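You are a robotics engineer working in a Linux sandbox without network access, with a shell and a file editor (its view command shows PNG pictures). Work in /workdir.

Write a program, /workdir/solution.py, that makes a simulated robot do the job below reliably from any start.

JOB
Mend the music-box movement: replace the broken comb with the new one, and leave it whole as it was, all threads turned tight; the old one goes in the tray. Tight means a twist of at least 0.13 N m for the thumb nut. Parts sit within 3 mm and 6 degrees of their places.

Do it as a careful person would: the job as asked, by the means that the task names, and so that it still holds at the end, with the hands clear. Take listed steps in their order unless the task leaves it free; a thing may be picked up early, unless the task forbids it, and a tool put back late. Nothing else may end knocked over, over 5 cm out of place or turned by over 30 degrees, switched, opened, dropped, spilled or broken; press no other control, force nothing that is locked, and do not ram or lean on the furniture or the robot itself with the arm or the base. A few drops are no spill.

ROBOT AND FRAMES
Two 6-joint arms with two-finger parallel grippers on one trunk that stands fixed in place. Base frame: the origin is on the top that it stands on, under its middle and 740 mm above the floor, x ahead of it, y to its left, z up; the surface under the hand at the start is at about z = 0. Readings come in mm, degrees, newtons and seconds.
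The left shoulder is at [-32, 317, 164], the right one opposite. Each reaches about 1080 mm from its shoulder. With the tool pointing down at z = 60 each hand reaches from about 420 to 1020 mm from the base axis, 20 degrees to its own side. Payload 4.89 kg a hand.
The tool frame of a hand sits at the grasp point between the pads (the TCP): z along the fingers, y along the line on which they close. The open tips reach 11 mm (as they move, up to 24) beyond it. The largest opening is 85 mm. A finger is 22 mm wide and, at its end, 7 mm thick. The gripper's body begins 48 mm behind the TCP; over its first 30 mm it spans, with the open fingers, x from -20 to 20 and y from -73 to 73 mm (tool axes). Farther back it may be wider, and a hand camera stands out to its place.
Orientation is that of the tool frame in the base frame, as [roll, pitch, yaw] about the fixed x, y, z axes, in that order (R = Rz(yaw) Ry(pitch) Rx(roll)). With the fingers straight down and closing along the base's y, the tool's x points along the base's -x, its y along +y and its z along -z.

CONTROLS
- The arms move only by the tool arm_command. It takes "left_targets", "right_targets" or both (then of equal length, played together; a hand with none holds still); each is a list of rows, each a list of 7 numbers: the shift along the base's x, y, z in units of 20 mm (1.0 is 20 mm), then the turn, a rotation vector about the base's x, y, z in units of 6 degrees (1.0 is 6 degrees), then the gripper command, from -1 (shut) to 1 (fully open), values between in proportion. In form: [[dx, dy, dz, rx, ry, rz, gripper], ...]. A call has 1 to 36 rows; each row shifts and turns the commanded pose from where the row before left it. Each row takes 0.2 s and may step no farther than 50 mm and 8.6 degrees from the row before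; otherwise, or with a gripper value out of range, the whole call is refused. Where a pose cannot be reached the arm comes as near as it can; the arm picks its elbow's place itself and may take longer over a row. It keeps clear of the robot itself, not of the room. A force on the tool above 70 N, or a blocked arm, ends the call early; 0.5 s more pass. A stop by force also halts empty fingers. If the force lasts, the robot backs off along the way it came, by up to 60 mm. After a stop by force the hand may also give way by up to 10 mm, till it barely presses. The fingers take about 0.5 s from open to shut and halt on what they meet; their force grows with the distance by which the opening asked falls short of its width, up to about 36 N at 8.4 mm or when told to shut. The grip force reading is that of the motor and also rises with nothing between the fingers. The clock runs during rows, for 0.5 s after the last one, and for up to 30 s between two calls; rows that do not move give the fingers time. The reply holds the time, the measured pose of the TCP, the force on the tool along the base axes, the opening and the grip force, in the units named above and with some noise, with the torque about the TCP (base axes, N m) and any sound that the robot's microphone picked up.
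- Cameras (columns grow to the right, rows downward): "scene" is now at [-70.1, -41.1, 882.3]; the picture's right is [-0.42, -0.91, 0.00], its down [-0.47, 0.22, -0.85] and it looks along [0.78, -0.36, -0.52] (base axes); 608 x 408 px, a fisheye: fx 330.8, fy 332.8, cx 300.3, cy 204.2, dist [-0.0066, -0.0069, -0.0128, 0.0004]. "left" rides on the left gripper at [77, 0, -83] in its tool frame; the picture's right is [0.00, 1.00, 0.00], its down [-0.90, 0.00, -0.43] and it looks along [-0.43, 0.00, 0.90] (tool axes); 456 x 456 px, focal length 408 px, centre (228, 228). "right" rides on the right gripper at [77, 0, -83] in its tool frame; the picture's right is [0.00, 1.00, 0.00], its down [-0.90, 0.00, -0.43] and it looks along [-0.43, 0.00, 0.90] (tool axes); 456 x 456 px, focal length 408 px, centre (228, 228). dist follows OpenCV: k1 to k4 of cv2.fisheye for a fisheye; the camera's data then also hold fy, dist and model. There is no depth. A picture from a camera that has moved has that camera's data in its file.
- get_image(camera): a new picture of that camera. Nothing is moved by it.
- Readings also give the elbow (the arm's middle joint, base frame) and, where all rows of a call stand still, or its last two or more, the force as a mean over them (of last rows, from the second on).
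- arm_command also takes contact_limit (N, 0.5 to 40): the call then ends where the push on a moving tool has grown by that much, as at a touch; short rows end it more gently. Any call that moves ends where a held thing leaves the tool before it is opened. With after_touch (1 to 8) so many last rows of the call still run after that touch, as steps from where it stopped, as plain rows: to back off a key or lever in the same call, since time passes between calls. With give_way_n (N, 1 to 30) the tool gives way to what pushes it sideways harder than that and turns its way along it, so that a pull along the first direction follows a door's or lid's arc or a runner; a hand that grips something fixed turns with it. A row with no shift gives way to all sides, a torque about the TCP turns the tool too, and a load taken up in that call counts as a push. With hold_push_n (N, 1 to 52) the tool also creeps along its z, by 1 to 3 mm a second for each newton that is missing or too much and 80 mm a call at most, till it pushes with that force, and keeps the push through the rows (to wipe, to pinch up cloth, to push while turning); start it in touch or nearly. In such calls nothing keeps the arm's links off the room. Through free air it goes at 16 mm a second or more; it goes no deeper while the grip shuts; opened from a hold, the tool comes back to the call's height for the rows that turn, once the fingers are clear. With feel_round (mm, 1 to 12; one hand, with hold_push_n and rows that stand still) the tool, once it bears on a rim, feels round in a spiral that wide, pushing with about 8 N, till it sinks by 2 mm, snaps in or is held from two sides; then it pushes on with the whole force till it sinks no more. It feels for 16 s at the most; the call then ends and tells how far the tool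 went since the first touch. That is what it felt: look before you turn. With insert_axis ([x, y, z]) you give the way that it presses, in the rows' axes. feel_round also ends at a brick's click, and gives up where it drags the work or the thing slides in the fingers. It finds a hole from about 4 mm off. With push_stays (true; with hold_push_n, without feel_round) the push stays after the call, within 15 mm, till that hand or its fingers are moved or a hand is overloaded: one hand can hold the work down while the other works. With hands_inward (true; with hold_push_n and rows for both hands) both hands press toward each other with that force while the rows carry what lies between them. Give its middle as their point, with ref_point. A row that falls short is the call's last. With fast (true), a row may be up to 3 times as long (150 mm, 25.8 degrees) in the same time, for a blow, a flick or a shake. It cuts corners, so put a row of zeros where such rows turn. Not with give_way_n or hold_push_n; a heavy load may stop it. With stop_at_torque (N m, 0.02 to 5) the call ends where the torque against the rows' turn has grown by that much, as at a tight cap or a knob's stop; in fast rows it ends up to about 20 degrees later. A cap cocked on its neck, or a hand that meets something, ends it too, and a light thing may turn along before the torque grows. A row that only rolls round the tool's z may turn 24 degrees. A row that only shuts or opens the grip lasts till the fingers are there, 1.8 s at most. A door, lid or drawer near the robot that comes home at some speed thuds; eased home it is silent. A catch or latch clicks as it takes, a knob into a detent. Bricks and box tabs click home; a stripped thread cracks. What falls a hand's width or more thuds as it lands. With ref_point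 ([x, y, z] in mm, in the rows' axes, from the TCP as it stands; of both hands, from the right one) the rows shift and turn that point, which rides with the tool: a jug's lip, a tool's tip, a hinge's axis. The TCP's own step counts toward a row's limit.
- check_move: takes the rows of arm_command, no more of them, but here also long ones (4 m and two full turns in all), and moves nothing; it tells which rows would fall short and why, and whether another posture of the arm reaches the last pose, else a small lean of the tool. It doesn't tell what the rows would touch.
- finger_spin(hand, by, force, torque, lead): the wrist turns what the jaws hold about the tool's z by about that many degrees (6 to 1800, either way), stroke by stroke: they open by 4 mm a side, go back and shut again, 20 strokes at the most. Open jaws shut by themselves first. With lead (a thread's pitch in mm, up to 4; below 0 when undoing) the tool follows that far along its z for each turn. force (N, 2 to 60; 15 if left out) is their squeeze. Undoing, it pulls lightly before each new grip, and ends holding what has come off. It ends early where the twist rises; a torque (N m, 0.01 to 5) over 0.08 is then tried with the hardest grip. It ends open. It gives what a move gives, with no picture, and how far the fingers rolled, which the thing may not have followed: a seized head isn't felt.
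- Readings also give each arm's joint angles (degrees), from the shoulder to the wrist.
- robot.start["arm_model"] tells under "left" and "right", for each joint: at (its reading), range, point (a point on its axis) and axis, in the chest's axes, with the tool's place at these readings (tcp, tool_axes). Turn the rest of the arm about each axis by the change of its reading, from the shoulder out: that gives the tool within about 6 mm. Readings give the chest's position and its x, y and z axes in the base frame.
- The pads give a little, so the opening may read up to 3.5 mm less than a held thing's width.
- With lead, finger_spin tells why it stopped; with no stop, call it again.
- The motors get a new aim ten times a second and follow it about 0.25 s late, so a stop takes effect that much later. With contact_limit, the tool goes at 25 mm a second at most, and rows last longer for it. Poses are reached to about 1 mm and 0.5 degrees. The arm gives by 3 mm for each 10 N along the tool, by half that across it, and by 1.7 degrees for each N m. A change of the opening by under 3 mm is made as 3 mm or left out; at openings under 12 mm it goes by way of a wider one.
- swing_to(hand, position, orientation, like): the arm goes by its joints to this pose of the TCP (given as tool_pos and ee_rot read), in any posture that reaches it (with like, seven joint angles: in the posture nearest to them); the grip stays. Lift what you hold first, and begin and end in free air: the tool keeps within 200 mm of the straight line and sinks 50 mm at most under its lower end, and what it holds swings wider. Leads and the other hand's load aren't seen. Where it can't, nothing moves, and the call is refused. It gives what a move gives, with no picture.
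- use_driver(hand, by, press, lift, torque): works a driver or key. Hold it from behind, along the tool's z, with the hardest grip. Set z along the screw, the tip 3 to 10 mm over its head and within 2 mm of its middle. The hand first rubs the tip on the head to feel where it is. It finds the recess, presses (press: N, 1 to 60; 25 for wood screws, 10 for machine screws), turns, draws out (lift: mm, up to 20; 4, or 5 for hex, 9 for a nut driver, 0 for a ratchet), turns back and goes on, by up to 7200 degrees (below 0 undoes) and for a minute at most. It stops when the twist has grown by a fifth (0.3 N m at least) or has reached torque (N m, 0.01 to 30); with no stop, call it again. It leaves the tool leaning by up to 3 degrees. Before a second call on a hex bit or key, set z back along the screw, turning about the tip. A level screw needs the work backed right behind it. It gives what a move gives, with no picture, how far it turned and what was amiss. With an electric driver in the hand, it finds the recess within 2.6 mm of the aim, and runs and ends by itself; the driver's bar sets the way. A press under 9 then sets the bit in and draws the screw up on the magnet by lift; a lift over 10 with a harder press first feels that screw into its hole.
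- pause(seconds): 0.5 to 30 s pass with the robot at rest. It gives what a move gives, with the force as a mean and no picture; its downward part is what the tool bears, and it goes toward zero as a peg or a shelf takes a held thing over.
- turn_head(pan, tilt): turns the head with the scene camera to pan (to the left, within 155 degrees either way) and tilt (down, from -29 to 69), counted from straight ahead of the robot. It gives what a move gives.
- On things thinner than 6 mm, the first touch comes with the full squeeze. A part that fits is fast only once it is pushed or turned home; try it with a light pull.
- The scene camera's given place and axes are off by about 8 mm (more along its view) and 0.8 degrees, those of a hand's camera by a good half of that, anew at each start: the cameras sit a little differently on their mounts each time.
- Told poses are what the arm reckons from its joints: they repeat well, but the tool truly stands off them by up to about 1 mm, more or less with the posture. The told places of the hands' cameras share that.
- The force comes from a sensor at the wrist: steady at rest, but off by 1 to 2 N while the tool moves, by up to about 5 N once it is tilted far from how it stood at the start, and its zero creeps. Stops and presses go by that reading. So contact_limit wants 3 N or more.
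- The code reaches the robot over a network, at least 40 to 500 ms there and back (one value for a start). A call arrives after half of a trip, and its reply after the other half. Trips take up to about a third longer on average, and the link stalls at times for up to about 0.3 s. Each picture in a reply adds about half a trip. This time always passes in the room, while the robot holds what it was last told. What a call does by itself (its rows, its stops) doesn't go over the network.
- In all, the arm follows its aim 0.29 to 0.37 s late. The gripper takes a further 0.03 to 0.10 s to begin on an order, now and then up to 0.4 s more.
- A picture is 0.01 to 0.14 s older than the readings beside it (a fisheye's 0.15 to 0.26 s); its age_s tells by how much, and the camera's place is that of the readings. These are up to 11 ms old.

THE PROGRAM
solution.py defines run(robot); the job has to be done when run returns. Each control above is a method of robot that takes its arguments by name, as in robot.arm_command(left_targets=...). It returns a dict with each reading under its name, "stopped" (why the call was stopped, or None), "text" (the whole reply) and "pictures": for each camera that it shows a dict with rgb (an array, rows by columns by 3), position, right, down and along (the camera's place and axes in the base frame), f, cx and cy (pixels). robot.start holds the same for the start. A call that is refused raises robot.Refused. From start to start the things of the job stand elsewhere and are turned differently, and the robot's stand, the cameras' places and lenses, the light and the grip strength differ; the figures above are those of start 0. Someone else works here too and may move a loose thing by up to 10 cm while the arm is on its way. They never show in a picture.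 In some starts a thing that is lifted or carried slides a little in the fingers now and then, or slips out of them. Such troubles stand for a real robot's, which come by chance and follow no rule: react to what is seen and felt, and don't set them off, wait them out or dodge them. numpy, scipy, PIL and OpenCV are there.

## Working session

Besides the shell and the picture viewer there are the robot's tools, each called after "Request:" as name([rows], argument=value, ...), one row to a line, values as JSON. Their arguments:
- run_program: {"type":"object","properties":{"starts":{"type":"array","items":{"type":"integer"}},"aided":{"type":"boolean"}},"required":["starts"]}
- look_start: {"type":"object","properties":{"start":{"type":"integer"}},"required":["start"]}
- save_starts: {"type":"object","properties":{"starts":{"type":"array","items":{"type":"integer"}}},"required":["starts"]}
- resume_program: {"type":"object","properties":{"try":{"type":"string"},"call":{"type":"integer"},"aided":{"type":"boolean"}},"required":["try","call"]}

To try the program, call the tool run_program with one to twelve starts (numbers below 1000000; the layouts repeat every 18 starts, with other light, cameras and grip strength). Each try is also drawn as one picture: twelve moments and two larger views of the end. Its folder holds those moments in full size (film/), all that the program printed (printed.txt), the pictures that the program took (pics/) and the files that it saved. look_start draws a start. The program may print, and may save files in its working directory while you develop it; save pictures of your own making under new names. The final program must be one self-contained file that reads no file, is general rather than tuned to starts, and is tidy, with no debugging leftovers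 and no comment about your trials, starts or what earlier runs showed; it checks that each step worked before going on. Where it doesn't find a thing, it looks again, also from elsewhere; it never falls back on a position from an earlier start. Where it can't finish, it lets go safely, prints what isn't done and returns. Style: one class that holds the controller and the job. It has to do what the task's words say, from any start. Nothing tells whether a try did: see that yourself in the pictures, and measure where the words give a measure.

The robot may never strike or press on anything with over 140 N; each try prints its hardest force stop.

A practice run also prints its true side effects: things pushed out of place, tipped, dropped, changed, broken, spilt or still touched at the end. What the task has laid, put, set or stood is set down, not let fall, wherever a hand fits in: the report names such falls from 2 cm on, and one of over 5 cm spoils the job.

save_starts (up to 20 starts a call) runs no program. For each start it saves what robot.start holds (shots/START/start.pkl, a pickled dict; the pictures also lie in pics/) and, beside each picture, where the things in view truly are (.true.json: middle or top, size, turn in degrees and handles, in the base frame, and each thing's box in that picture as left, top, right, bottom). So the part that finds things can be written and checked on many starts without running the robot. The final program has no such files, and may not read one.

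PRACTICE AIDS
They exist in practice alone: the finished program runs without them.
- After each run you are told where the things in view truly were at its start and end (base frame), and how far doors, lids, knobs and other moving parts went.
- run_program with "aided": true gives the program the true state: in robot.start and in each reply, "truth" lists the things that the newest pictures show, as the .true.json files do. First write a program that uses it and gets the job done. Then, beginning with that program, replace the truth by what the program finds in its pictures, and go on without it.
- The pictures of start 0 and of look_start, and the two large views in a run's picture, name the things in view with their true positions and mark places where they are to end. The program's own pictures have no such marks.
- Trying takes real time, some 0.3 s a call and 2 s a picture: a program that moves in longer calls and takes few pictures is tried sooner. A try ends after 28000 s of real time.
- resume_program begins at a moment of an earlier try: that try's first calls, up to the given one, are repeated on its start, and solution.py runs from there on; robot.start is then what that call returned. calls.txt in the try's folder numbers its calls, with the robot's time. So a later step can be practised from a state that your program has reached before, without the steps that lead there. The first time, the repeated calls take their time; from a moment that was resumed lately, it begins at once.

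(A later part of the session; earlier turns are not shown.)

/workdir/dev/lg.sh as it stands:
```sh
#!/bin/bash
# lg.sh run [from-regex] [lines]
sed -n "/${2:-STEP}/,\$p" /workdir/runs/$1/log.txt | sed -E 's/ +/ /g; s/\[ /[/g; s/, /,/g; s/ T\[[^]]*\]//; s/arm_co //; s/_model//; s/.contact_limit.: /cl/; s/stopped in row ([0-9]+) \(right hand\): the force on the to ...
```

Request:
run_program(starts=[0,1,5,6,7,9,10,11,12,13,14,17], aided=true)

```text
start 0: the program ran to its end; ended at 1170 s after 230 calls; force stops 0; side effects: none; picture: runs/013_start0/film.png
truly, at the start (base frame, mm): music box movement middle [632.0, -435.0, 31.0], turned 23.0 degrees; new comb middle [424.0, -417.0, 16.0], turned -2.0 degrees; clamp bar middle [624.0, -468.0, 48.0], turned 23.0 degrees; dust cover middle [632.0, -435.0, 61.0], turned 23.0 degrees; thumb nut middle [599.0, -478.0, 61.0], turned 23.0 degrees; thumb nut middle [649.0, -458.0, 61.0], turned 23.0 degrees; broken comb middle [620.0, -457.0, 40.0], turned 23.0 degrees; scrap top [925.0, -325.0, 4.0], turned 0.0 degrees; thread stand leaflet middle [380.0, -134.0, 133.0], turned -180.0 degrees; lower mast middle [298.0, 65.0, 62.0], turned -180.0 degrees; comb rest middle [424.0, -419.0, 6.0], turned -2.0 degrees; peg block middle [270.0, 65.0, 11.0], turned -180.0 degrees; blue thread cone middle [265.0, 170.0, 50.0], turned -180.0 degrees; thread stand base middle [450.0, 150.0, 34.0], turned 180.0 degrees; red thread cone middle [150.0, 80.0, 50.0], turned 180.0 degrees; cone cup middle [635.0, 49.0, 6.0], turned 180.0 degrees
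truly, at the end (base frame, mm): music box movement middle [629.0, -434.0, 31.0], turned 21.0 degrees; new comb middle [616.0, -456.0, 40.0], turned 21.0 degrees; clamp bar middle [622.0, -468.0, 48.0], turned 21.0 degrees; dust cover middle [630.0, -434.0, 61.0], turned 21.0 degrees; thumb nut middle [595.0, -477.0, 61.0], turned 97.0 degrees; thumb nut middle [646.0, -457.0, 61.0], turned 157.0 degrees; broken comb middle [926.0, -323.0, 8.0], turned 0.0 degrees; scrap top [925.0, -325.0, 4.0], turned 0.0 degrees; comb rest middle [424.0, -419.0, 6.0], turned -2.0 degrees; thread stand leaflet middle [380.0, -134.0, 133.0], turned -180.0 degrees; lower mast middle [298.0, 65.0, 62.0], turned -180.0 degrees; tray middle [925.0, -325.0, 11.0], turned 0.0 degrees; peg block middle [270.0, 65.0, 11.0], turned -180.0 degrees; music box leaflet middle [820.0, -119.0, 133.0], turned -2.0 degrees; blue thread cone middle [265.0, 170.0, 50.0], turned -180.0 degrees; thread stand base middle [450.0, 150.0, 34.0], turned 180.0 degrees
The movement is mended.

start 1: the program ran to its end; ended at 1244 s after 274 calls; force stops 0; side effects: none; picture: runs/013_start1/film.png
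truly, at the start (base frame, mm): music box movement middle [583.0, -421.0, 31.0], turned -48.0 degrees; new comb middle [389.0, -414.0, 16.0], turned -34.0 degrees; clamp bar middle [549.0, -425.0, 48.0], turned -48.0 degrees; dust cover middle [583.0, -421.0, 61.0], turned -48.0 degrees; thumb nut middle [531.0, -405.0, 61.0], turned -48.0 degrees; thumb nut middle [567.0, -445.0, 61.0], turned -48.0 degrees; broken comb middle [558.0, -417.0, 40.0], turned -48.0 degrees; scrap top [825.0, -325.0, 4.0], turned 0.0 degrees; music box leaflet middle [716.0, -124.0, 133.0], turned 0.0 degrees; cone holder middle [644.0, 54.0, 20.0], turned 180.0 degrees; cone cup middle [535.0, 49.0, 6.0], turned 180.0 degrees; cone holder middle [632.0, 127.0, 20.0], turned 180.0 degrees; cone cup middle [530.0, 137.0, 6.0], turned 180.0 degrees; comb rest middle [389.0, -415.0, 6.0], turned -34.0 degrees; thread stand leaflet middle [280.0, -134.0, 133.0], turned 180.0 degrees; cone holder middle [620.0, 200.0, 20.0], turned 180.0 degrees
truly, at the end (base frame, mm): music box movement middle [578.0, -420.0, 31.0], turned -49.0 degrees; new comb middle [553.0, -416.0, 40.0], turned -49.0 degrees; clamp bar middle [544.0, -424.0, 48.0], turned -49.0 degrees; dust cover middle [578.0, -421.0, 61.0], turned -50.0 degrees; thumb nut middle [526.0, -403.0, 61.0], turned 167.0 degrees; thumb nut middle [561.0, -444.0, 61.0], turned -47.0 degrees; broken comb middle [825.0, -323.0, 8.0], turned 0.0 degrees; scrap top [825.0, -325.0, 4.0], turned 0.0 degrees; comb rest middle [389.0, -415.0, 6.0], turned -34.0 degrees; tray middle [825.0, -325.0, 11.0], turned 0.0 degrees; music box leaflet middle [716.0, -124.0, 133.0], turned 0.0 degrees; cone holder middle [644.0, 54.0, 20.0], turned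 180.0 degrees; cone cup middle [535.0, 49.0, 6.0], turned 180.0 degrees; cone holder middle [632.0, 127.0, 20.0], turned 180.0 degrees; cone cup middle [530.0, 137.0, 6.0], turned 180.0 degrees; thread stand leaflet middle [280.0, -134.0, 133.0], turned 180.0 degrees
Trying again: the clamp bar slipped out of the fingers.
Trying again: the new comb slipped out of the fingers.
The movement is mended.

start 5: the program ran to its end; ended at 759 s after 183 calls; force stops 0; side effects: none; picture: runs/013_start5/film.png
truly, at the start (base frame, mm): music box movement middle [729.0, -329.0, 31.0], turned -39.0 degrees; new comb middle [533.0, -231.0, 16.0], turned 9.0 degrees; clamp bar middle [696.0, -337.0, 48.0], turned -39.0 degrees; dust cover middle [729.0, -328.0, 61.0], turned -39.0 degrees; thumb nut middle [675.0, -320.0, 61.0], turned -39.0 degrees; thumb nut middle [717.0, -355.0, 61.0], turned -39.0 degrees; broken comb middle [703.0, -329.0, 40.0], turned -39.0 degrees; scrap top [975.0, -275.0, 4.0], turned 0.0 degrees; thread stand leaflet middle [430.0, -84.0, 133.0], turned 180.0 degrees; lower mast middle [348.0, 115.0, 62.0], turned 180.0 degrees; peg block middle [320.0, 115.0, 11.0], turned 180.0 degrees; comb rest middle [534.0, -232.0, 6.0], turned 9.0 degrees; thread stand base middle [500.0, 200.0, 34.0], turned 180.0 degrees; cone cup middle [685.0, 99.0, 6.0], turned 180.0 degrees; blue thread cone middle [315.0, 220.0, 50.0], turned 180.0 degrees; red thread cone middle [200.0, 130.0, 50.0], turned 180.0 degrees
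truly, at the end (base frame, mm): music box movement middle [728.0, -329.0, 31.0], turned -40.0 degrees; new comb middle [702.0, -328.0, 40.0], turned -40.0 degrees; clamp bar middle [843.0, -460.0, 5.0], turned 30.0 degrees; dust cover middle [612.0, -444.0, 39.0], turned -30.0 degrees; broken comb middle [981.0, -271.0, 8.0], turned 0.0 degrees; scrap top [975.0, -275.0, 4.0], turned 0.0 degrees; thread stand leaflet middle [430.0, -84.0, 133.0], turned 180.0 degrees; tray middle [975.0, -275.0, 11.0], turned 0.0 degrees; lower mast middle [348.0, 115.0, 62.0], turned 180.0 degrees; peg block middle [320.0, 115.0, 11.0], turned 180.0 degrees; comb rest middle [534.0, -232.0, 6.0], turned 9.0 degrees; thread stand base middle [500.0, 200.0, 34.0], turned 180.0 degrees; music box leaflet middle [865.0, -87.0, 133.0], turned 0.0 degrees; cone cup middle [685.0, 99.0, 6.0], turned 180.0 degrees; blue thread cone middle [315.0, 220.0, 50.0], turned 180.0 degrees; red thread cone middle [200.0, 130.0, 50.0], turned 180.0 degrees
Trying again: the hand does not reach its aim.
Trying again: the hand does not reach its aim.
Trying again: the hand does not reach its aim.
Trying again: the hand does not reach its aim.
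Trying again: the hand does not reach its aim.
Trying again: the hand does not reach its aim.
Trying again: the hand does not reach its aim.
Trying again: the hand does not reach its aim.
Not done: fitting the clamp bar; tightening a thumb nut; tightening a thumb nut; putting the cover back

start 6: the program ran to its end; ended at 718 s after 183 calls; force stops 0; side effects: none; picture: runs/013_start6/film.png
truly, at the start (base frame, mm): music box movement middle [759.0, -339.0, 31.0], turned 7.0 degrees; new comb middle [489.0, -295.0, 16.0], turned -17.0 degrees; clamp bar middle [743.0, -369.0, 48.0], turned 7.0 degrees; dust cover middle [759.0, -339.0, 61.0], turned 7.0 degrees; thumb nut middle [716.0, -372.0, 61.0], turned 7.0 degrees; thumb nut middle [769.0, -366.0, 61.0], turned 7.0 degrees; broken comb middle [741.0, -358.0, 40.0], turned 7.0 degrees; scrap top [975.0, -275.0, 4.0], turned 0.0 degrees; thread stand leaflet middle [430.0, -84.0, 133.0], turned -180.0 degrees; lower mast middle [348.0, 115.0, 62.0], turned -180.0 degrees; peg block middle [320.0, 115.0, 11.0], turned -180.0 degrees; thread stand base middle [500.0, 200.0, 34.0], turned 180.0 degrees; blue thread cone middle [315.0, 220.0, 50.0], turned -180.0 degrees; cone cup middle [685.0, 99.0, 6.0], turned 180.0 degrees; comb rest middle [488.0, -296.0, 6.0], turned -17.0 degrees; red thread cone middle [200.0, 130.0, 50.0], turned 180.0 degrees
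truly, at the end (base frame, mm): music box movement middle [758.0, -339.0, 31.0], turned 6.0 degrees; new comb middle [740.0, -357.0, 40.0], turned 6.0 degrees; clamp bar middle [596.0, -231.0, 5.0], turned 0.0 degrees; dust cover middle [557.0, -443.0, 39.0], turned 0.0 degrees; comb rest middle [488.0, -296.0, 6.0], turned -17.0 degrees; thread stand leaflet middle [430.0, -84.0, 133.0], turned -180.0 degrees; lower mast middle [348.0, 115.0, 62.0], turned -180.0 degrees; music box leaflet middle [873.0, -85.0, 133.0], turned -1.0 degrees; peg block middle [320.0, 115.0, 11.0], turned -180.0 degrees; thread stand base middle [500.0, 200.0, 34.0], turned 180.0 degrees; blue thread cone middle [315.0, 220.0, 50.0], turned -180.0 degrees; cone cup middle [685.0, 99.0, 6.0], turned 180.0 degrees; red thread cone middle [200.0, 130.0, 50.0], turned 180.0 degrees; cone cup middle [680.0, 187.0, 6.0], turned 180.0 degrees; tray middle [975.0, -275.0, 11.0], turned 0.0 degrees; cone holder middle [794.0, 104.0, 20.0], turned -180.0 degrees
Trying again: the hand does not reach its aim.
Trying again: the hand does not reach its aim.
Trying again: the hand does not reach its aim.
Trying again: the hand does not reach its aim.
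Trying again: the hand does not reach its aim.
Trying again: the hand does not reach its aim.
Trying again: the hand does not reach its aim.
Trying again: the hand does not reach its aim.
Not done: fitting the clamp bar; tightening a thumb nut; tightening a thumb nut; putting the cover back

start 7: the program ran to its end; ended at 1099 s after 224 calls; force stops 0; side effects: none; picture: runs/013_start7/film.png
truly, at the start (base frame, mm): music box movement middle [666.0, -368.0, 31.0], turned -15.0 degrees; new comb middle [435.0, -379.0, 16.0], turned 31.0 degrees; clamp bar middle [639.0, -389.0, 48.0], turned -15.0 degrees; dust cover middle [666.0, -368.0, 61.0], turned -15.0 degrees; thumb nut middle [613.0, -382.0, 61.0], turned -15.0 degrees; thumb nut middle [665.0, -396.0, 61.0], turned -15.0 degrees; broken comb middle [642.0, -378.0, 40.0], turned -15.0 degrees; scrap top [875.0, -325.0, 4.0], turned 0.0 degrees; thread stand leaflet middle [330.0, -134.0, 133.0], turned -180.0 degrees; cone cup middle [585.0, 49.0, 6.0], turned 180.0 degrees; lower mast middle [248.0, 65.0, 62.0], turned -180.0 degrees; comb rest middle [435.0, -380.0, 6.0], turned 31.0 degrees; music box leaflet middle [770.0, -109.0, 133.0], turned 0.0 degrees; thread stand base middle [400.0, 150.0, 34.0], turned 180.0 degrees; cone holder middle [694.0, 54.0, 20.0], turned -180.0 degrees; cone cup middle [580.0, 137.0, 6.0], turned 180.0 degrees
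truly, at the end (base frame, mm): music box movement middle [662.0, -368.0, 31.0], turned -17.0 degrees; new comb middle [639.0, -377.0, 40.0], turned -17.0 degrees; clamp bar middle [635.0, -389.0, 48.0], turned -17.0 degrees; dust cover middle [664.0, -368.0, 61.0], turned -17.0 degrees; thumb nut middle [609.0, -381.0, 61.0], turned 70.0 degrees; thumb nut middle [661.0, -396.0, 61.0], turned -172.0 degrees; broken comb middle [875.0, -322.0, 8.0], turned 0.0 degrees; scrap top [875.0, -325.0, 4.0], turned 0.0 degrees; tray middle [875.0, -325.0, 11.0], turned 0.0 degrees; comb rest middle [435.0, -380.0, 6.0], turned 31.0 degrees; thread stand leaflet middle [330.0, -134.0, 133.0], turned -180.0 degrees; music box leaflet middle [770.0, -109.0, 133.0], turned 0.0 degrees; cone cup middle [585.0, 49.0, 6.0], turned 180.0 degrees; lower mast middle [248.0, 65.0, 62.0], turned -180.0 degrees; thread stand base middle [400.0, 150.0, 34.0], turned 180.0 degrees; cone holder middle [694.0, 54.0, 20.0], turned -180.0 degrees
The movement is mended.

start 9: the program ran to its end; ended at 1156 s after 221 calls; force stops 0; side effects: none; picture: runs/013_start9/film.png
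truly, at the start (base frame, mm): music box movement middle [611.0, -479.0, 31.0], turned -31.0 degrees; new comb middle [404.0, -411.0, 16.0], turned -11.0 degrees; clamp bar middle [579.0, -493.0, 48.0], turned -31.0 degrees; dust cover middle [611.0, -479.0, 61.0], turned -31.0 degrees; thumb nut middle [556.0, -479.0, 61.0], turned -31.0 degrees; thumb nut middle [603.0, -507.0, 61.0], turned -31.0 degrees; broken comb middle [585.0, -483.0, 40.0], turned -31.0 degrees; scrap top [875.0, -375.0, 4.0], turned 0.0 degrees; thread stand leaflet middle [329.0, -179.0, 133.0], turned 179.0 degrees; cone cup middle [585.0, -1.0, 6.0], turned -180.0 degrees; cone holder middle [694.0, 4.0, 20.0], turned -180.0 degrees; cone cup middle [580.0, 87.0, 6.0], turned -180.0 degrees; cone holder middle [682.0, 77.0, 20.0], turned -180.0 degrees; music box leaflet middle [765.0, -186.0, 133.0], turned 0.0 degrees; cone holder middle [670.0, 150.0, 20.0], turned -180.0 degrees; thread stand base middle [400.0, 100.0, 34.0], turned -180.0 degrees
truly, at the end (base frame, mm): music box movement middle [606.0, -478.0, 31.0], turned -33.0 degrees; new comb middle [581.0, -481.0, 40.0], turned -33.0 degrees; clamp bar middle [575.0, -491.0, 48.0], turned -33.0 degrees; dust cover middle [607.0, -479.0, 61.0], turned -32.0 degrees; thumb nut middle [552.0, -477.0, 61.0], turned 112.0 degrees; thumb nut middle [597.0, -506.0, 61.0], turned 29.0 degrees; broken comb middle [874.0, -372.0, 8.0], turned 1.0 degrees; scrap top [875.0, -375.0, 4.0], turned 0.0 degrees; comb rest middle [404.0, -413.0, 6.0], turned -11.0 degrees; tray middle [875.0, -375.0, 11.0], turned 0.0 degrees; music box leaflet middle [765.0, -186.0, 133.0], turned 0.0 degrees; cone cup middle [585.0, -1.0, 6.0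], turned -180.0 degrees; cone holder middle [694.0, 4.0, 20.0], turned -180.0 degrees; cone cup middle [580.0, 87.0, 6.0], turned -180.0 degrees; cone holder middle [682.0, 77.0, 20.0], turned -180.0 degrees; thread stand leaflet middle [336.0, -173.0, 133.0], turned 179.0 degrees
The movement is mended.

start 10: the program ran to its end; ended at 1088 s after 230 calls; force stops 0; side effects: none; picture: runs/013_start10/film.png
truly, at the start (base frame, mm): music box movement middle [511.0, -475.0, 31.0], turned 22.0 degrees; new comb middle [432.0, -316.0, 16.0], turned -31.0 degrees; clamp bar middle [503.0, -509.0, 48.0], turned 22.0 degrees; dust cover middle [511.0, -475.0, 61.0], turned 22.0 degrees; broken comb middle [499.0, -498.0, 40.0], turned 22.0 degrees; scrap top [735.0, -365.0, 4.0], turned 177.0 degrees; thread stand leaflet middle [330.0, -134.0, 133.0], turned 180.0 degrees; lower mast middle [248.0, 65.0, 62.0], turned 180.0 degrees; peg block middle [220.0, 65.0, 11.0], turned 180.0 degrees; thread stand base middle [400.0, 150.0, 34.0], turned 180.0 degrees; cone cup middle [585.0, 49.0, 6.0], turned 180.0 degrees; blue thread cone middle [215.0, 170.0, 50.0], turned 180.0 degrees; red thread cone middle [100.0, 80.0, 50.0], turned 180.0 degrees; cone cup middle [580.0, 137.0, 6.0], turned 180.0 degrees; cone holder middle [694.0, 54.0, 20.0], turned 180.0 degrees; yellow thread cone middle [110.0, 180.0, 50.0], turned 180.0 degrees
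truly, at the end (base frame, mm): music box movement middle [507.0, -475.0, 31.0], turned 19.0 degrees; new comb middle [493.0, -496.0, 40.0], turned 19.0 degrees; clamp bar middle [498.0, -507.0, 48.0], turned 19.0 degrees; dust cover middle [507.0, -475.0, 61.0], turned 19.0 degrees; thumb nut middle [472.0, -516.0, 61.0], turned -86.0 degrees; thumb nut middle [523.0, -499.0, 61.0], turned 93.0 degrees; broken comb middle [734.0, -363.0, 8.0], turned -4.0 degrees; scrap top [735.0, -365.0, 4.0], turned 177.0 degrees; comb rest middle [431.0, -318.0, 6.0], turned -31.0 degrees; thread stand leaflet middle [330.0, -134.0, 133.0], turned 180.0 degrees; tray middle [735.0, -365.0, 11.0], turned 177.0 degrees; lower mast middle [248.0, 65.0, 62.0], turned 180.0 degrees; peg block middle [220.0, 65.0, 11.0], turned 180.0 degrees; thread stand base middle [400.0, 150.0, 34.0], turned 180.0 degrees; cone cup middle [585.0, 49.0, 6.0], turned 180.0 degrees; blue thread cone middle [215.0, 170.0, 50.0], turned 180.0 degrees
The movement is mended.

start 11: the program ran to its end; ended at 951 s after 260 calls; force stops 0; side effects: none; picture: runs/013_start11/film.png
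truly, at the start (base frame, mm): music box movement middle [653.0, -448.0, 31.0], turned -20.0 degrees; new comb middle [384.0, -452.0, 16.0], turned -22.0 degrees; clamp bar middle [625.0, -468.0, 48.0], turned -20.0 degrees; dust cover middle [653.0, -448.0, 61.0], turned -20.0 degrees; thumb nut middle [599.0, -458.0, 61.0], turned -20.0 degrees; thumb nut middle [650.0, -477.0, 61.0], turned -20.0 degrees; broken comb middle [629.0, -457.0, 40.0], turned -20.0 degrees; scrap top [875.0, -325.0, 4.0], turned 0.0 degrees; cone cup middle [585.0, 49.0, 6.0], turned 180.0 degrees; comb rest middle [384.0, -453.0, 6.0], turned -22.0 degrees; music box leaflet middle [765.0, -136.0, 133.0], turned 0.0 degrees; cone holder middle [694.0, 54.0, 20.0], turned -180.0 degrees; thread stand leaflet middle [330.0, -134.0, 133.0], turned -180.0 degrees; cone cup middle [580.0, 137.0, 6.0], turned 180.0 degrees; cone holder middle [682.0, 127.0, 20.0], turned -180.0 degrees; thread stand base middle [400.0, 150.0, 34.0], turned 180.0 degrees
truly, at the end (base frame, mm): music box movement middle [650.0, -450.0, 31.0], turned -21.0 degrees; new comb middle [624.0, -458.0, 40.0], turned -22.0 degrees; clamp bar middle [680.0, -312.0, 5.0], turned 0.0 degrees; dust cover middle [456.0, -335.0, 39.0], turned 0.0 degrees; broken comb middle [875.0, -323.0, 8.0], turned 0.0 degrees; scrap top [875.0, -325.0, 4.0], turned 0.0 degrees; tray middle [875.0, -325.0, 11.0], turned 0.0 degrees; cone cup middle [585.0, 49.0, 6.0], turned 180.0 degrees; music box leaflet middle [765.0, -136.0, 133.0], turned 0.0 degrees; cone holder middle [694.0, 54.0, 20.0], turned -180.0 degrees; thread stand leaflet middle [330.0, -134.0, 133.0], turned -180.0 degrees; cone cup middle [580.0, 137.0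, 6.0], turned 180.0 degrees; cone holder middle [682.0, 127.0, 20.0], turned -180.0 degrees; thread stand base middle [400.0, 150.0, 34.0], turned 180.0 degrees; cone holder middle [670.0, 200.0, 20.0], turned -180.0 degrees; cone cup middle [575.0, 225.0, 6.0], turned 180.0 degrees
Trying again: the new comb does not sit in its place.
Trying again: the movement is not found.
Trying again: the movement is not found.
Trying again: the movement is not found.
Trying again: the movement is not found.
Trying again: the movement is not found.
Trying again: the movement is not found.
Trying again: the movement is not found.
Not done: fitting the new comb; fitting the clamp bar; tightening a thumb nut; tightening a thumb nut; putting the cover back

start 12: the program ran to its end; ended at 1164 s after 267 calls; force stops 0; side effects: none; picture: runs/013_start12/film.png
truly, at the start (base frame, mm): music box movement middle [671.0, -331.0, 31.0], turned 26.0 degrees; new comb middle [448.0, -390.0, 16.0], turned -27.0 degrees; clamp bar middle [666.0, -365.0, 48.0], turned 26.0 degrees; dust cover middle [671.0, -331.0, 61.0], turned 26.0 degrees; thumb nut middle [642.0, -377.0, 61.0], turned 26.0 degrees; thumb nut middle [690.0, -353.0, 61.0], turned 26.0 degrees; broken comb middle [661.0, -355.0, 40.0], turned 26.0 degrees; scrap top [925.0, -275.0, 4.0], turned 0.0 degrees; thread stand leaflet middle [380.0, -84.0, 133.0], turned 180.0 degrees; lower mast middle [298.0, 115.0, 62.0], turned 180.0 degrees; comb rest middle [447.0, -391.0, 6.0], turned -27.0 degrees; peg block middle [270.0, 115.0, 11.0], turned 180.0 degrees; blue thread cone middle [265.0, 220.0, 50.0], turned 180.0 degrees; thread stand base middle [450.0, 200.0, 34.0], turned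 180.0 degrees; red thread cone middle [150.0, 130.0, 50.0], turned 180.0 degrees
truly, at the end (base frame, mm): music box movement middle [668.0, -331.0, 31.0], turned 25.0 degrees; new comb middle [657.0, -354.0, 40.0], turned 25.0 degrees; clamp bar middle [661.0, -366.0, 48.0], turned 25.0 degrees; dust cover middle [669.0, -330.0, 61.0], turned 25.0 degrees; thumb nut middle [637.0, -376.0, 61.0], turned 147.0 degrees; thumb nut middle [686.0, -354.0, 61.0], turned -5.0 degrees; broken comb middle [924.0, -274.0, 8.0], turned 0.0 degrees; scrap top [925.0, -275.0, 4.0], turned 0.0 degrees; comb rest middle [447.0, -391.0, 6.0], turned -27.0 degrees; music box leaflet middle [815.0, -87.0, 133.0], turned 0.0 degrees; tray middle [925.0, -275.0, 11.0], turned 0.0 degrees; thread stand leaflet middle [380.0, -84.0, 133.0], turned 180.0 degrees; lower mast middle [298.0, 115.0, 62.0], turned 180.0 degrees; peg block middle [270.0, 115.0, 11.0], turned 180.0 degrees; blue thread cone middle [265.0, 220.0, 50.0], turned 180.0 degrees; thread stand base middle [450.0, 200.0, 34.0], turned 180.0 degrees
Trying again: the clamp bar has slid in the fingers.
Trying again: the clamp bar has slid in the fingers.
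The movement is mended.

start 13: the program ran to its end; ended at 1107 s after 249 calls; force stops 0; side effects: none; picture: runs/013_start13/film.png
truly, at the start (base frame, mm): music box movement middle [678.0, -387.0, 31.0], turned 9.0 degrees; new comb middle [506.0, -293.0, 16.0], turned -37.0 degrees; clamp bar middle [662.0, -418.0, 48.0], turned 9.0 degrees; dust cover middle [678.0, -387.0, 61.0], turned 9.0 degrees; thumb nut middle [636.0, -422.0, 61.0], turned 9.0 degrees; thumb nut middle [689.0, -414.0, 61.0], turned 9.0 degrees; broken comb middle [661.0, -407.0, 40.0], turned 9.0 degrees; scrap top [925.0, -275.0, 4.0], turned 0.0 degrees; thread stand leaflet middle [380.0, -84.0, 133.0], turned -180.0 degrees; cone cup middle [635.0, 99.0, 6.0], turned 180.0 degrees; music box leaflet middle [820.0, -87.0, 133.0], turned 0.0 degrees; cone holder middle [744.0, 104.0, 20.0], turned -180.0 degrees; cone cup middle [630.0, 187.0, 6.0], turned 180.0 degrees; thread stand base middle [450.0, 200.0, 34.0], turned 180.0 degrees; lower mast middle [298.0, 115.0, 62.0], turned -180.0 degrees; cone holder middle [732.0, 177.0, 20.0], turned -180.0 degrees
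truly, at the end (base frame, mm): music box movement middle [675.0, -386.0, 31.0], turned 7.0 degrees; new comb middle [657.0, -404.0, 40.0], turned 7.0 degrees; clamp bar middle [658.0, -416.0, 48.0], turned 7.0 degrees; dust cover middle [674.0, -386.0, 61.0], turned 7.0 degrees; thumb nut middle [631.0, -420.0, 61.0], turned 158.0 degrees; thumb nut middle [685.0, -413.0, 61.0], turned -140.0 degrees; broken comb middle [925.0, -273.0, 8.0], turned 0.0 degrees; scrap top [925.0, -275.0, 4.0], turned 0.0 degrees; comb rest middle [505.0, -294.0, 6.0], turned -37.0 degrees; tray middle [925.0, -275.0, 11.0], turned 0.0 degrees; thread stand leaflet middle [380.0, -84.0, 133.0], turned -180.0 degrees; music box leaflet middle [820.0, -87.0, 133.0], turned 0.0 degrees; cone cup middle [635.0, 99.0, 6.0], turned 180.0 degrees; cone holder middle [744.0, 104.0, 20.0], turned -180.0 degrees; cone cup middle [630.0, 187.0, 6.0], turned 180.0 degrees; thread stand base middle [450.0, 200.0, 34.0], turned 180.0 degrees
Trying again: the thumb nut has slid in the fingers.
The movement is mended.

start 14: the program ran to its end; ended at 732 s after 182 calls; force stops 0; side effects: none; picture: runs/013_start14/film.png
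truly, at the start (base frame, mm): music box movement middle [744.0, -326.0, 31.0], turned -7.0 degrees; new comb middle [510.0, -292.0, 16.0], turned 28.0 degrees; clamp bar middle [721.0, -351.0, 48.0], turned -7.0 degrees; dust cover middle [744.0, -326.0, 61.0], turned -7.0 degrees; thumb nut middle [694.0, -348.0, 61.0], turned -7.0 degrees; thumb nut middle [748.0, -355.0, 61.0], turned -7.0 degrees; broken comb middle [722.0, -340.0, 40.0], turned -7.0 degrees; scrap top [1025.0, -225.0, 4.0], turned 0.0 degrees; thread stand leaflet middle [480.0, -34.0, 133.0], turned -180.0 degrees; comb rest middle [510.0, -294.0, 6.0], turned 28.0 degrees; lower mast middle [398.0, 165.0, 62.0], turned -180.0 degrees; cone cup middle [735.0, 149.0, 6.0], turned 180.0 degrees; thread stand base middle [550.0, 250.0, 34.0], turned 180.0 degrees; peg block middle [370.0, 165.0, 11.0], turned -180.0 degrees; music box leaflet middle [915.0, -36.0, 133.0], turned 0.0 degrees; cone cup middle [730.0, 237.0, 6.0], turned 180.0 degrees
truly, at the end (base frame, mm): music box movement middle [743.0, -326.0, 31.0], turned -8.0 degrees; new comb middle [721.0, -339.0, 40.0], turned -8.0 degrees; clamp bar middle [853.0, -459.0, 5.0], turned 0.0 degrees; dust cover middle [537.0, -440.0, 39.0], turned 0.0 degrees; thumb nut middle [757.0, -456.0, 8.0], turned 0.0 degrees; broken comb middle [1041.0, -222.0, 8.0], turned 0.0 degrees; scrap top [1025.0, -225.0, 4.0], turned 0.0 degrees; thread stand leaflet middle [480.0, -34.0, 133.0], turned -180.0 degrees; tray middle [1025.0, -225.0, 11.0], turned 0.0 degrees; lower mast middle [398.0, 165.0, 62.0], turned -180.0 degrees; comb rest middle [510.0, -294.0, 6.0], turned 28.0 degrees; cone cup middle [735.0, 149.0, 6.0], turned 180.0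 degrees; thread stand base middle [550.0, 250.0, 34.0], turned 180.0 degrees; peg block middle [370.0, 165.0, 11.0], turned -180.0 degrees; music box leaflet middle [915.0, -36.0, 133.0], turned 0.0 degrees; cone cup middle [730.0, 237.0, 6.0], turned 180.0 degrees
Trying again: the hand does not reach its aim.
Trying again: the hand does not reach its aim.
Trying again: the hand does not reach its aim.
Trying again: the hand does not reach its aim.
Trying again: the hand does not reach its aim.
Trying again: the hand does not reach its aim.
Trying again: the hand does not reach its aim.
Trying again: the hand does not reach its aim.
Not done: fitting the clamp bar; tightening a thumb nut; tightening a thumb nut; putting the cover back

start 17: the program ran to its end; ended at 1223 s after 268 calls; force stops 0; side effects: none; picture: runs/013_start17/film.png
truly, at the start (base frame, mm): music box movement middle [668.0, -343.0, 31.0], turned 24.0 degrees; new comb middle [443.0, -331.0, 16.0], turned -10.0 degrees; clamp bar middle [661.0, -377.0, 48.0], turned 24.0 degrees; dust cover middle [668.0, -343.0, 61.0], turned 24.0 degrees; thumb nut middle [637.0, -388.0, 61.0], turned 24.0 degrees; thumb nut middle [686.0, -366.0, 61.0], turned 24.0 degrees; broken comb middle [657.0, -367.0, 40.0], turned 24.0 degrees; scrap top [875.0, -275.0, 4.0], turned 0.0 degrees; thread stand leaflet middle [330.0, -84.0, 133.0], turned -180.0 degrees; music box leaflet middle [770.0, -85.0, 133.0], turned -1.0 degrees; comb rest middle [443.0, -333.0, 6.0], turned -10.0 degrees; tray middle [875.0, -275.0, 11.0], turned 0.0 degrees; lower mast middle [248.0, 115.0, 62.0], turned -180.0 degrees; peg block middle [220.0, 115.0, 11.0], turned -180.0 degrees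; thread stand base middle [400.0, 200.0, 34.0], turned 180.0 degrees; cone cup middle [585.0, 99.0, 6.0], turned 180.0 degrees
truly, at the end (base frame, mm): music box movement middle [665.0, -343.0, 31.0], turned 23.0 degrees; new comb middle [654.0, -366.0, 40.0], turned 23.0 degrees; clamp bar middle [658.0, -376.0, 48.0], turned 23.0 degrees; dust cover middle [665.0, -343.0, 61.0], turned 23.0 degrees; thumb nut middle [632.0, -387.0, 61.0], turned 64.0 degrees; thumb nut middle [682.0, -366.0, 61.0], turned -69.0 degrees; broken comb middle [875.0, -274.0, 8.0], turned 0.0 degrees; scrap top [875.0, -275.0, 4.0], turned 0.0 degrees; comb rest middle [443.0, -333.0, 6.0], turned -10.0 degrees; tray middle [875.0, -275.0, 11.0], turned 0.0 degrees; music box leaflet middle [770.0, -85.0, 133.0], turned -1.0 degrees; thread stand leaflet middle [330.0, -84.0, 133.0], turned -180.0 degrees; lower mast middle [248.0, 115.0, 62.0], turned -180.0 degrees; peg block middle [220.0, 115.0, 11.0], turned -180.0 degrees; thread stand base middle [400.0, 200.0, 34.0], turned 180.0 degrees; cone cup middle [585.0, 99.0, 6.0], turned 180.0 degrees
Trying again: the clamp bar has slid in the fingers.
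Trying again: the thumb nut slipped out of the fingers.
The movement is mended.
```

```bash
cd /workdir/dev && grep -c NOKEY ../runs/013_start0/log.txt; grep -m1 NOKEY ../runs/013_start0/log.txt | cut -c1-500; for s in 5 6 14; do echo == $s; grep -B5 -A7 -m1 "^STEP 7" ../runs/013_start$s/log.txt | sed -E 's/ +/ /g; s/ T\[[^]]*\]//' | cut -c1-170; grep spot ../runs/013_start$s/log.txt; done
```

```text
0
== 5
 #132 arm_co t663.4 [700.1, -331.1, 75.0] [180.0, 0.1, -129.8] F[0.6, -0.1, -0.5] o85.1 g0.1 
 view 34 at [ 700.1 -331.1 75. 50.11]
 fit v34 movement_model -> [ 728.79 -328.57 0.71 -39.96] q 0.81 moved [ 0.16 0.29 0.18 -0.08]
 fit v34 shape -> [ 728.75 -328.43 0.53 -39.97] q 0.33 moved [ 0.04 0.37 0. -0.1 ]
 fit v34 comb_model -> [ 695.25 -337.31 36.53 -39.87] q 0.99 moved [0.02 0.08 0. 0.01]
STEP 7 fitting the clamp bar call 133
 #134 arm_co t665.8 [700.0, -331.5, 118.7] [-179.9, 0.1, -129.8] F[0.4, -0.3, -0.1] o85.1 g0.1 
 #135 arm_co t668.3 [843.7, -460.3, 117.3] [179.7, -0.2, -150.2] F[0.2, -0.1, 0.3] o28.5 g0.1 
 view 35 at [ 843.7 -460.3 117.3 29.8]
 fit v35 bar_model -> [ 843.83 -461.16 0.53 29.72] q 0.98 moved [-0.13 -0.46 0. -0.17]
 #137 arm_co t673.3 [844.3, -461.1, 44.0] [-179.9, 0.0, -150.1] F[0.7, -0.6, 0.9] o28.5 g0.1 {'contact_limit': 6} 
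 view 36 at [ 844.3 -461.1 44. 29.8]
 fit v36 bar_model -> [ 843.63 -460.74 0.53 29.88] q 0.98 moved [0.03 0.46 0. 0.16]
  spot dust cover [ 548. -408.    0.   -0.]
  spot dust cover [ 612.   -444.      0.33  -30.  ]
  spot thumb nut [ 500.   -348.      0.53   -0.  ]
  spot thumb nut [ 748.   -504.      0.53   -0.  ]
  spot clamp bar [ 844.   -460.      0.53   30.  ]
== 6
 #132 arm_co t637.7 [740.5, -361.9, 74.0] [-179.9, 0.1, -84.0] F[0.4, -0.1, -0.1] o85.2 g0.1 
 view 34 at [ 740.5 -361.9 74. 95.98]
 fit v34 movement_model -> [ 759.84 -340.78 4.15 6.01] q 0.84 moved [ 1.49 -1.39 3.14 -0.05]
 fit v34 shape -> [ 758.22 -339.87 1. 6.04] q 0.27 moved [-0.03 -0.31 0. -0.02]
 fit v34 comb_model -> [ 741.36 -370.1 37. 6.03] q 0.94 moved [ 0.02 -0.59 0. -0.03]
STEP 7 fitting the clamp bar call 133
 #134 arm_co t639.5 [740.4, -361.9, 118.0] [-179.9, 0.1, -84.0] F[0.2, -0.6, -0.3] o85.2 g0.0 
 #135 arm_co t643.1 [596.4, -231.9, 118.0] [179.8, 0.0, 179.6] F[0.3, -0.5, 0.2] o27.5 g0.1 
 view 35 at [ 596.4 -231.9 118. -0.31]
 fit v35 bar_model -> [ 596.71 -232.45 1.29 -0.22] q 0.98 moved [ 1.2 -0.1 0. 0.04]
 #137 arm_co t647.4 [596.8, -231.6, 46.0] [179.8, 0.0, 179.7] F[0.0, -0.5, 0.1] o27.5 g0.1 {'contact_limit': 6} 
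 view 36 at [ 596.8 -231.6 46. -0.27]
 fit v36 bar_model -> [ 595.58 -232.38 1.29 -0.21] q 0.98 moved [-1.13 0.07 0. 0.02]
  spot dust cover [ 548. -408.    0.   -0.]
  spot dust cover [ 556.   -444.      0.69   -0.  ]
  spot thumb nut [ 720.  -472.     0.9   -0. ]
  spot thumb nut [ 796.   -464.      1.29   -0.  ]
  spot clamp bar [ 596.   -232.      1.29   -0.  ]
== 14
 #131 arm_co t651.2 [719.8, -343.4, 74.8] [-179.9, -0.1, -97.9] F[-0.1, 1.2, -1.1] o85.2 g0.0 
 view 34 at [ 719.8 -343.4 74.8 82.17]
 fit v34 movement_model -> [ 743.42 -326.48 1.95 -7.68] q 0.72 moved [ 0.53 -0.45 2.01 -0.11]
 fit v34 shape -> [ 742.69 -325.72 -0.06 -7.65] q 0.19 moved [-0.3 0.22 0. -0.08]
 fit v34 comb_model -> [ 718.76 -351.06 35.94 -7.85] q 0.99 moved [-0.69 -0.06 0. -0.28]
STEP 7 fitting the clamp bar call 132
 #133 arm_co t653.0 [719.9, -343.3, 118.1] [-179.9, -0.1, -97.9] F[-0.8, 0.9, -0.9] o85.2 g0.0 
 #134 arm_co t656.2 [850.7, -460.5, 117.7] [-179.7, -0.1, 179.9] F[-0.4, 1.3, -1.2] o28.3 g0.1 
 view 35 at [ 850.7 -460.5 117.7 -0.07]
 fit v35 bar_model -> [ 851.12 -459.54 -0.01 0.1 ] q 0.98 moved [ 0.27 -0.14 0. 0.03]
 #136 arm_co t660.6 [850.6, -458.6, 44.5] [179.9, 0.3, 180.0] F[-0.2, 0.4, -0.5] o28.3 g0.1 {'contact_limit': 6} 
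 view 36 at [ 850.6 -458.6 44.5 -0.02]
 fit v36 bar_model -> [ 851.23 -459.27 -0.01 0.12] q 0.98 moved [0.11 0.26 0. 0.01]
  spot dust cover [ 536. -412.    0.   -0.]
  spot dust cover [ 536. -440.    0.   -0.]
  spot thumb nut [ 688.   -448.     -0.01   -0.  ]
  spot thumb nut [ 756. -456.    0.   -0.]
  spot clamp bar [ 852.   -460.     -0.01   -0.  ]
```

```bash
cd /workdir/dev && ./lg.sh 013_start11 'STEP 6' 62 170; grep -n "view" ../runs/013_start11/log.txt | sed -n '26,42p'
```

```text
STEP 6 fitting the new comb call 110
 #111 [382.9,-453.8,117.1] [179.8,0.2,-111.7] F[0.2,0.4,0.1] o85.1 g0.0 
 fit v29 comb -> [379.68 -462.18 12. -22.09] q 0.99 moved [-0.38 -0.28 0. -0.5 ]
 #113 [383.2,-455.9,42.8] [179.8,-0.5,-112.2] F[0.1,0.4,0.5] o85.1 g0.0 {cl6} 
 fit v30 comb -> [379.76 -462.66 12. -22.04] q 0.99 moved [0.26 -0.42 0. 0.05]
 #115 [382.6,-455.1,32.9] [-179.8,0.4,-111.7] F[0.1,0.5,0.3] o85.1 g0.1 {cl6} 
 #116 [382.8,-455.0,26.0] [-180.0,-0.1,-112.2] F[-0.3,0.1,0.4] o85.1 g0.0 {cl4} 
 feel left 1.00
 #117 [382.8,-455.0,26.2] [-179.9,-0.1,-112.2] F[-0.9,0.6,4.7] o84.1 g29.4 
 fit v31 comb -> [379.57 -462.8 11.99 -22.09] q 0.98 moved [-0.08 -0.22 0. 0.05]
 hold [8.44 0.03 14.21] was [8.22 -0.06 14.21] turn [0. 0. -0.05]
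 #119 [382.5,-455.3,54.7] [-180.0,-0.1,-112.2] F[0.0,0.5,-1.4] o84.1 g29.4 
 #120 [382.8,-455.3,117.7] [-179.9,0.0,-112.3] F[-0.2,-0.3,-1.6] o84.1 g29.2 
 #121 [625.9,-459.5,118.0] [-179.9,-0.2,-111.3] F[-0.5,0.6,-0.7] o84.1 g29.6 
 fit v32 movement -> [651.59 -448.1 0.52 -21.2 ] q 0.99 moved [0.19 -0.11 0.33 -0.03]
 fit v32 shape -> [651.65 -447.95 0.2 -21.24] q 0.99 moved [0.19 0.04 0. -0.07]
 #123 [625.2,-458.8,101.3] [-179.9,-0.2,-111.3] F[0.0,0.7,-0.7] o84.1 g29.6 {cl6} 
 fit v33 comb -> [622.04 -466.72 87.11 -21.18] q 0.98 moved [-0.03 -0.05 -0. 0. ]
 hold [8.49 0.06 14.21] was [8.44 0.03 14.21] turn [0. -0. -0.]
 fit v33 movement -> [651.54 -447.85 0.06 -21.24] q 0.98 moved [-0.14 0.06 -0.14 -0. ]
 fit v33 shape -> [651.52 -447.85 0.19 -21.23] q 0.99 moved [-0.16 0.05 0. 0.01]
 #125 [625.8,-458.5,79.4] [-180.0,-0.2,-111.8] F[0.1,-0.1,-1.7] o84.1 g29.6 {cl6} 
 #126 [626.3,-458.9,79.3] [-180.0,-0.2,-111.5] F[0.0,0.2,-1.5] o84.1 g29.0 
 #127 [625.7,-458.4,79.7] [-180.0,-0.2,-111.5] F[-0.1,0.1,-1.5] o84.1 g29.5 
 #128 [625.9,-459.0,75.5] [-180.0,-0.2,-111.5] F[0.7,0.6,-1.8] o84.1 g29.2 {cl4} STOP touch r6
 feel left 28.11
 #129 [623.3,-460.6,47.7] [-179.9,-0.2,-111.3] F[3.3,6.8,5.9] o84.1 g29.7 {'hold_push_n': 6,'feel_round': 3} 
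 right joints allow a turn about the tool's z of: [260.0,-90.0] | the right tool went since the first touch: [-2.8,-1.4,-2.4]
 #130 [623.1,-460.7,47.7] [-179.9,-0.2,-111.4] F[3.4,2.8,1.1] o84.1 g29.3 {cl4} STOP touch r1
 feel left 0.31
 #131 [622.0,-461.9,47.6] [-179.9,-0.2,-111.8] F[1.6,0.9,-0.7] o85.1 g0.0 
 #132 [622.0,-462.1,72.7] [-179.9,-0.3,-111.9] F[0.2,0.9,-0.8] o85.1 g0.1 
 fit v34 movement -> [650.88 -449.92 2.06 -21.52] q 0.74 moved [0.15 -2.17 1.87 -0.29]
 fit v34 shape -> [650.45 -449.05 0.19 -21.5 ] q 0.22 moved [-0.57 -1.51 0. -0.27]
 fit v34 comb -> [619.98 -468.88 36.19 -21.83] q 0.98 moved [-1.8 -3.02 0. -0.6 ]
TROUBLE RuntimeError('the new comb does not sit in its place')
STEP 6 fitting the new comb call 133
 #134 [621.8,-461.5,118.4] [-179.9,-0.3,-111.9] F[0.0,0.2,-0.8] o85.1 g0.0 
 #135 [621.6,-447.9,290.3] [180.0,-25.4,-179.9] F[-0.4,-0.3,-0.9] o85.1 g0.0 
 #137 [721.5,-447.7,290.0] [180.0,-25.5,179.8] F[-0.7,0.0,-0.4] o85.1 g0.0 
 match [35,36] movement True best 0.99 (5s) [650.32 -449.03 0.19 -21.5 ] tilt 0
 #139 [624.5,-460.8,117.9] [-179.9,0.0,-111.3] F[0.0,0.3,0.3] o85.1 g0.0 
 fit v37 movement -> [650.07 -448.88 0.14 -21.59] q 0.99 moved [-0.28 0.05 -0.05 -0.09]
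 fit v37 shape -> [650.03 -448.85 0.18 -21.61] q 0.48 moved [-0.33 0.06 0. -0.11]
 #141 [620.4,-449.1,289.6] [179.7,-25.6,179.8] F[-0.4,0.0,-1.0] o85.1 g0.0 
 #143 [720.5,-448.9,289.5] [179.7,-25.5,-179.7] F[-0.6,0.2,-0.5] o85.1 g0.0 
 match [38,39] movement True best 0.98 (5s) [650.45 -449.11 0.18 -21.51] tilt 0
 #145 [624.5,-460.6,118.8] [-179.6,-0.1,-111.7] F[0.5,1.0,0.2] o85.1 g0.2 
 fit v40 movement -> [650.05 -449.07 0.05 -21.58] q 0.99 moved [-0.39 -0.11 -0.12 -0.07]
 fit v40 shape -> [650.08 -449.07 0.16 -21.6 ] q 0.49 moved [-0.36 -0.09 0. -0.1 ]
 #147 [620.3,-448.8,290.1] [-179.8,-25.3,179.8] F[-0.4,-0.5,-1.3] o85.1 g0.1 
 #149 [720.3,-449.2,290.3] [179.8,-25.6,-179.9] F[-1.1,0.1,-0.4] o85.1 g0.1 
 match [41,42] movement True best 0.99 (5s) [649.96 -448.97 0.16 -21.51] tilt 0
 #151 [625.0,-460.2,118.1] [-179.8,0.1,-111.2] F[0.3,1.2,0.0] o85.1 g0.0 
 fit v43 movement -> [650.25 -448.75 0.09 -21.56] q 0.99 moved [0.19 0.31 -0.06 -0.05]
 fit v43 shape -> [650.25 -448.72 0.14 -21.59] q 0.49 moved [0.18 0.33 0. -0.08]
TROUBLE RuntimeError('the movement is not found')
STEP 6 fitting the new comb call 152
 #153 [619.4,-449.4,289.8] [-179.9,-25.5,180.0] F[-0.2,0.1,-1.1] o85.1 g0.0 
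 #155 [719.9,-448.9,290.2] [-179.9,-25.5,180.0] F[0.1,-0.2,-0.4] o85.1 g0.1 
 match [44,45] movement True best 0.98 (5s) [650.14 -448.98 0.14 -21.5 ] tilt 0
 #157 [624.0,-459.9,118.6] [179.8,-0.2,-111.9] F[0.2,0.9,-0.5] o85.1 g0.0 
171:  view 26 at [ 877.4  -326.9   118.2    89.36]
180:  view 27 at [ 874.8  -322.9   150.3     0.06]
182:  view 28 at [ 874.8  -322.9   150.3     0.07]
186:  view 29 at [ 382.9  -453.8   117.1    68.21]
189:  view 30 at [ 383.2  -455.9    42.8    67.73]
195:  view 31 at [ 382.8 -455.    26.2   67.7]
201:  view 32 at [ 625.9  -459.5   118.     68.63]
205:  view 33 at [ 625.2  -458.8   101.3    68.61]
221:  view 34 at [ 622.   -462.1    72.7    68.04]
229:  view 35 at [ 621.6  -447.9   290.3     0.07]
231:  view 36 at [ 721.5  -447.7   290.     -0.37]
234:  view 37 at [ 624.5  -460.8   117.9    68.64]
238:  view 38 at [ 620.4  -449.1   289.6    -0.41]
240:  view 39 at [ 720.5  -448.9   289.5     0.14]
243:  view 40 at [ 624.5  -460.6   118.8    68.21]
247:  view 41 at [ 620.3  -448.8   290.1    -0.14]
249:  view 42 at [ 720.3  -449.2   290.3    -0.11]
```

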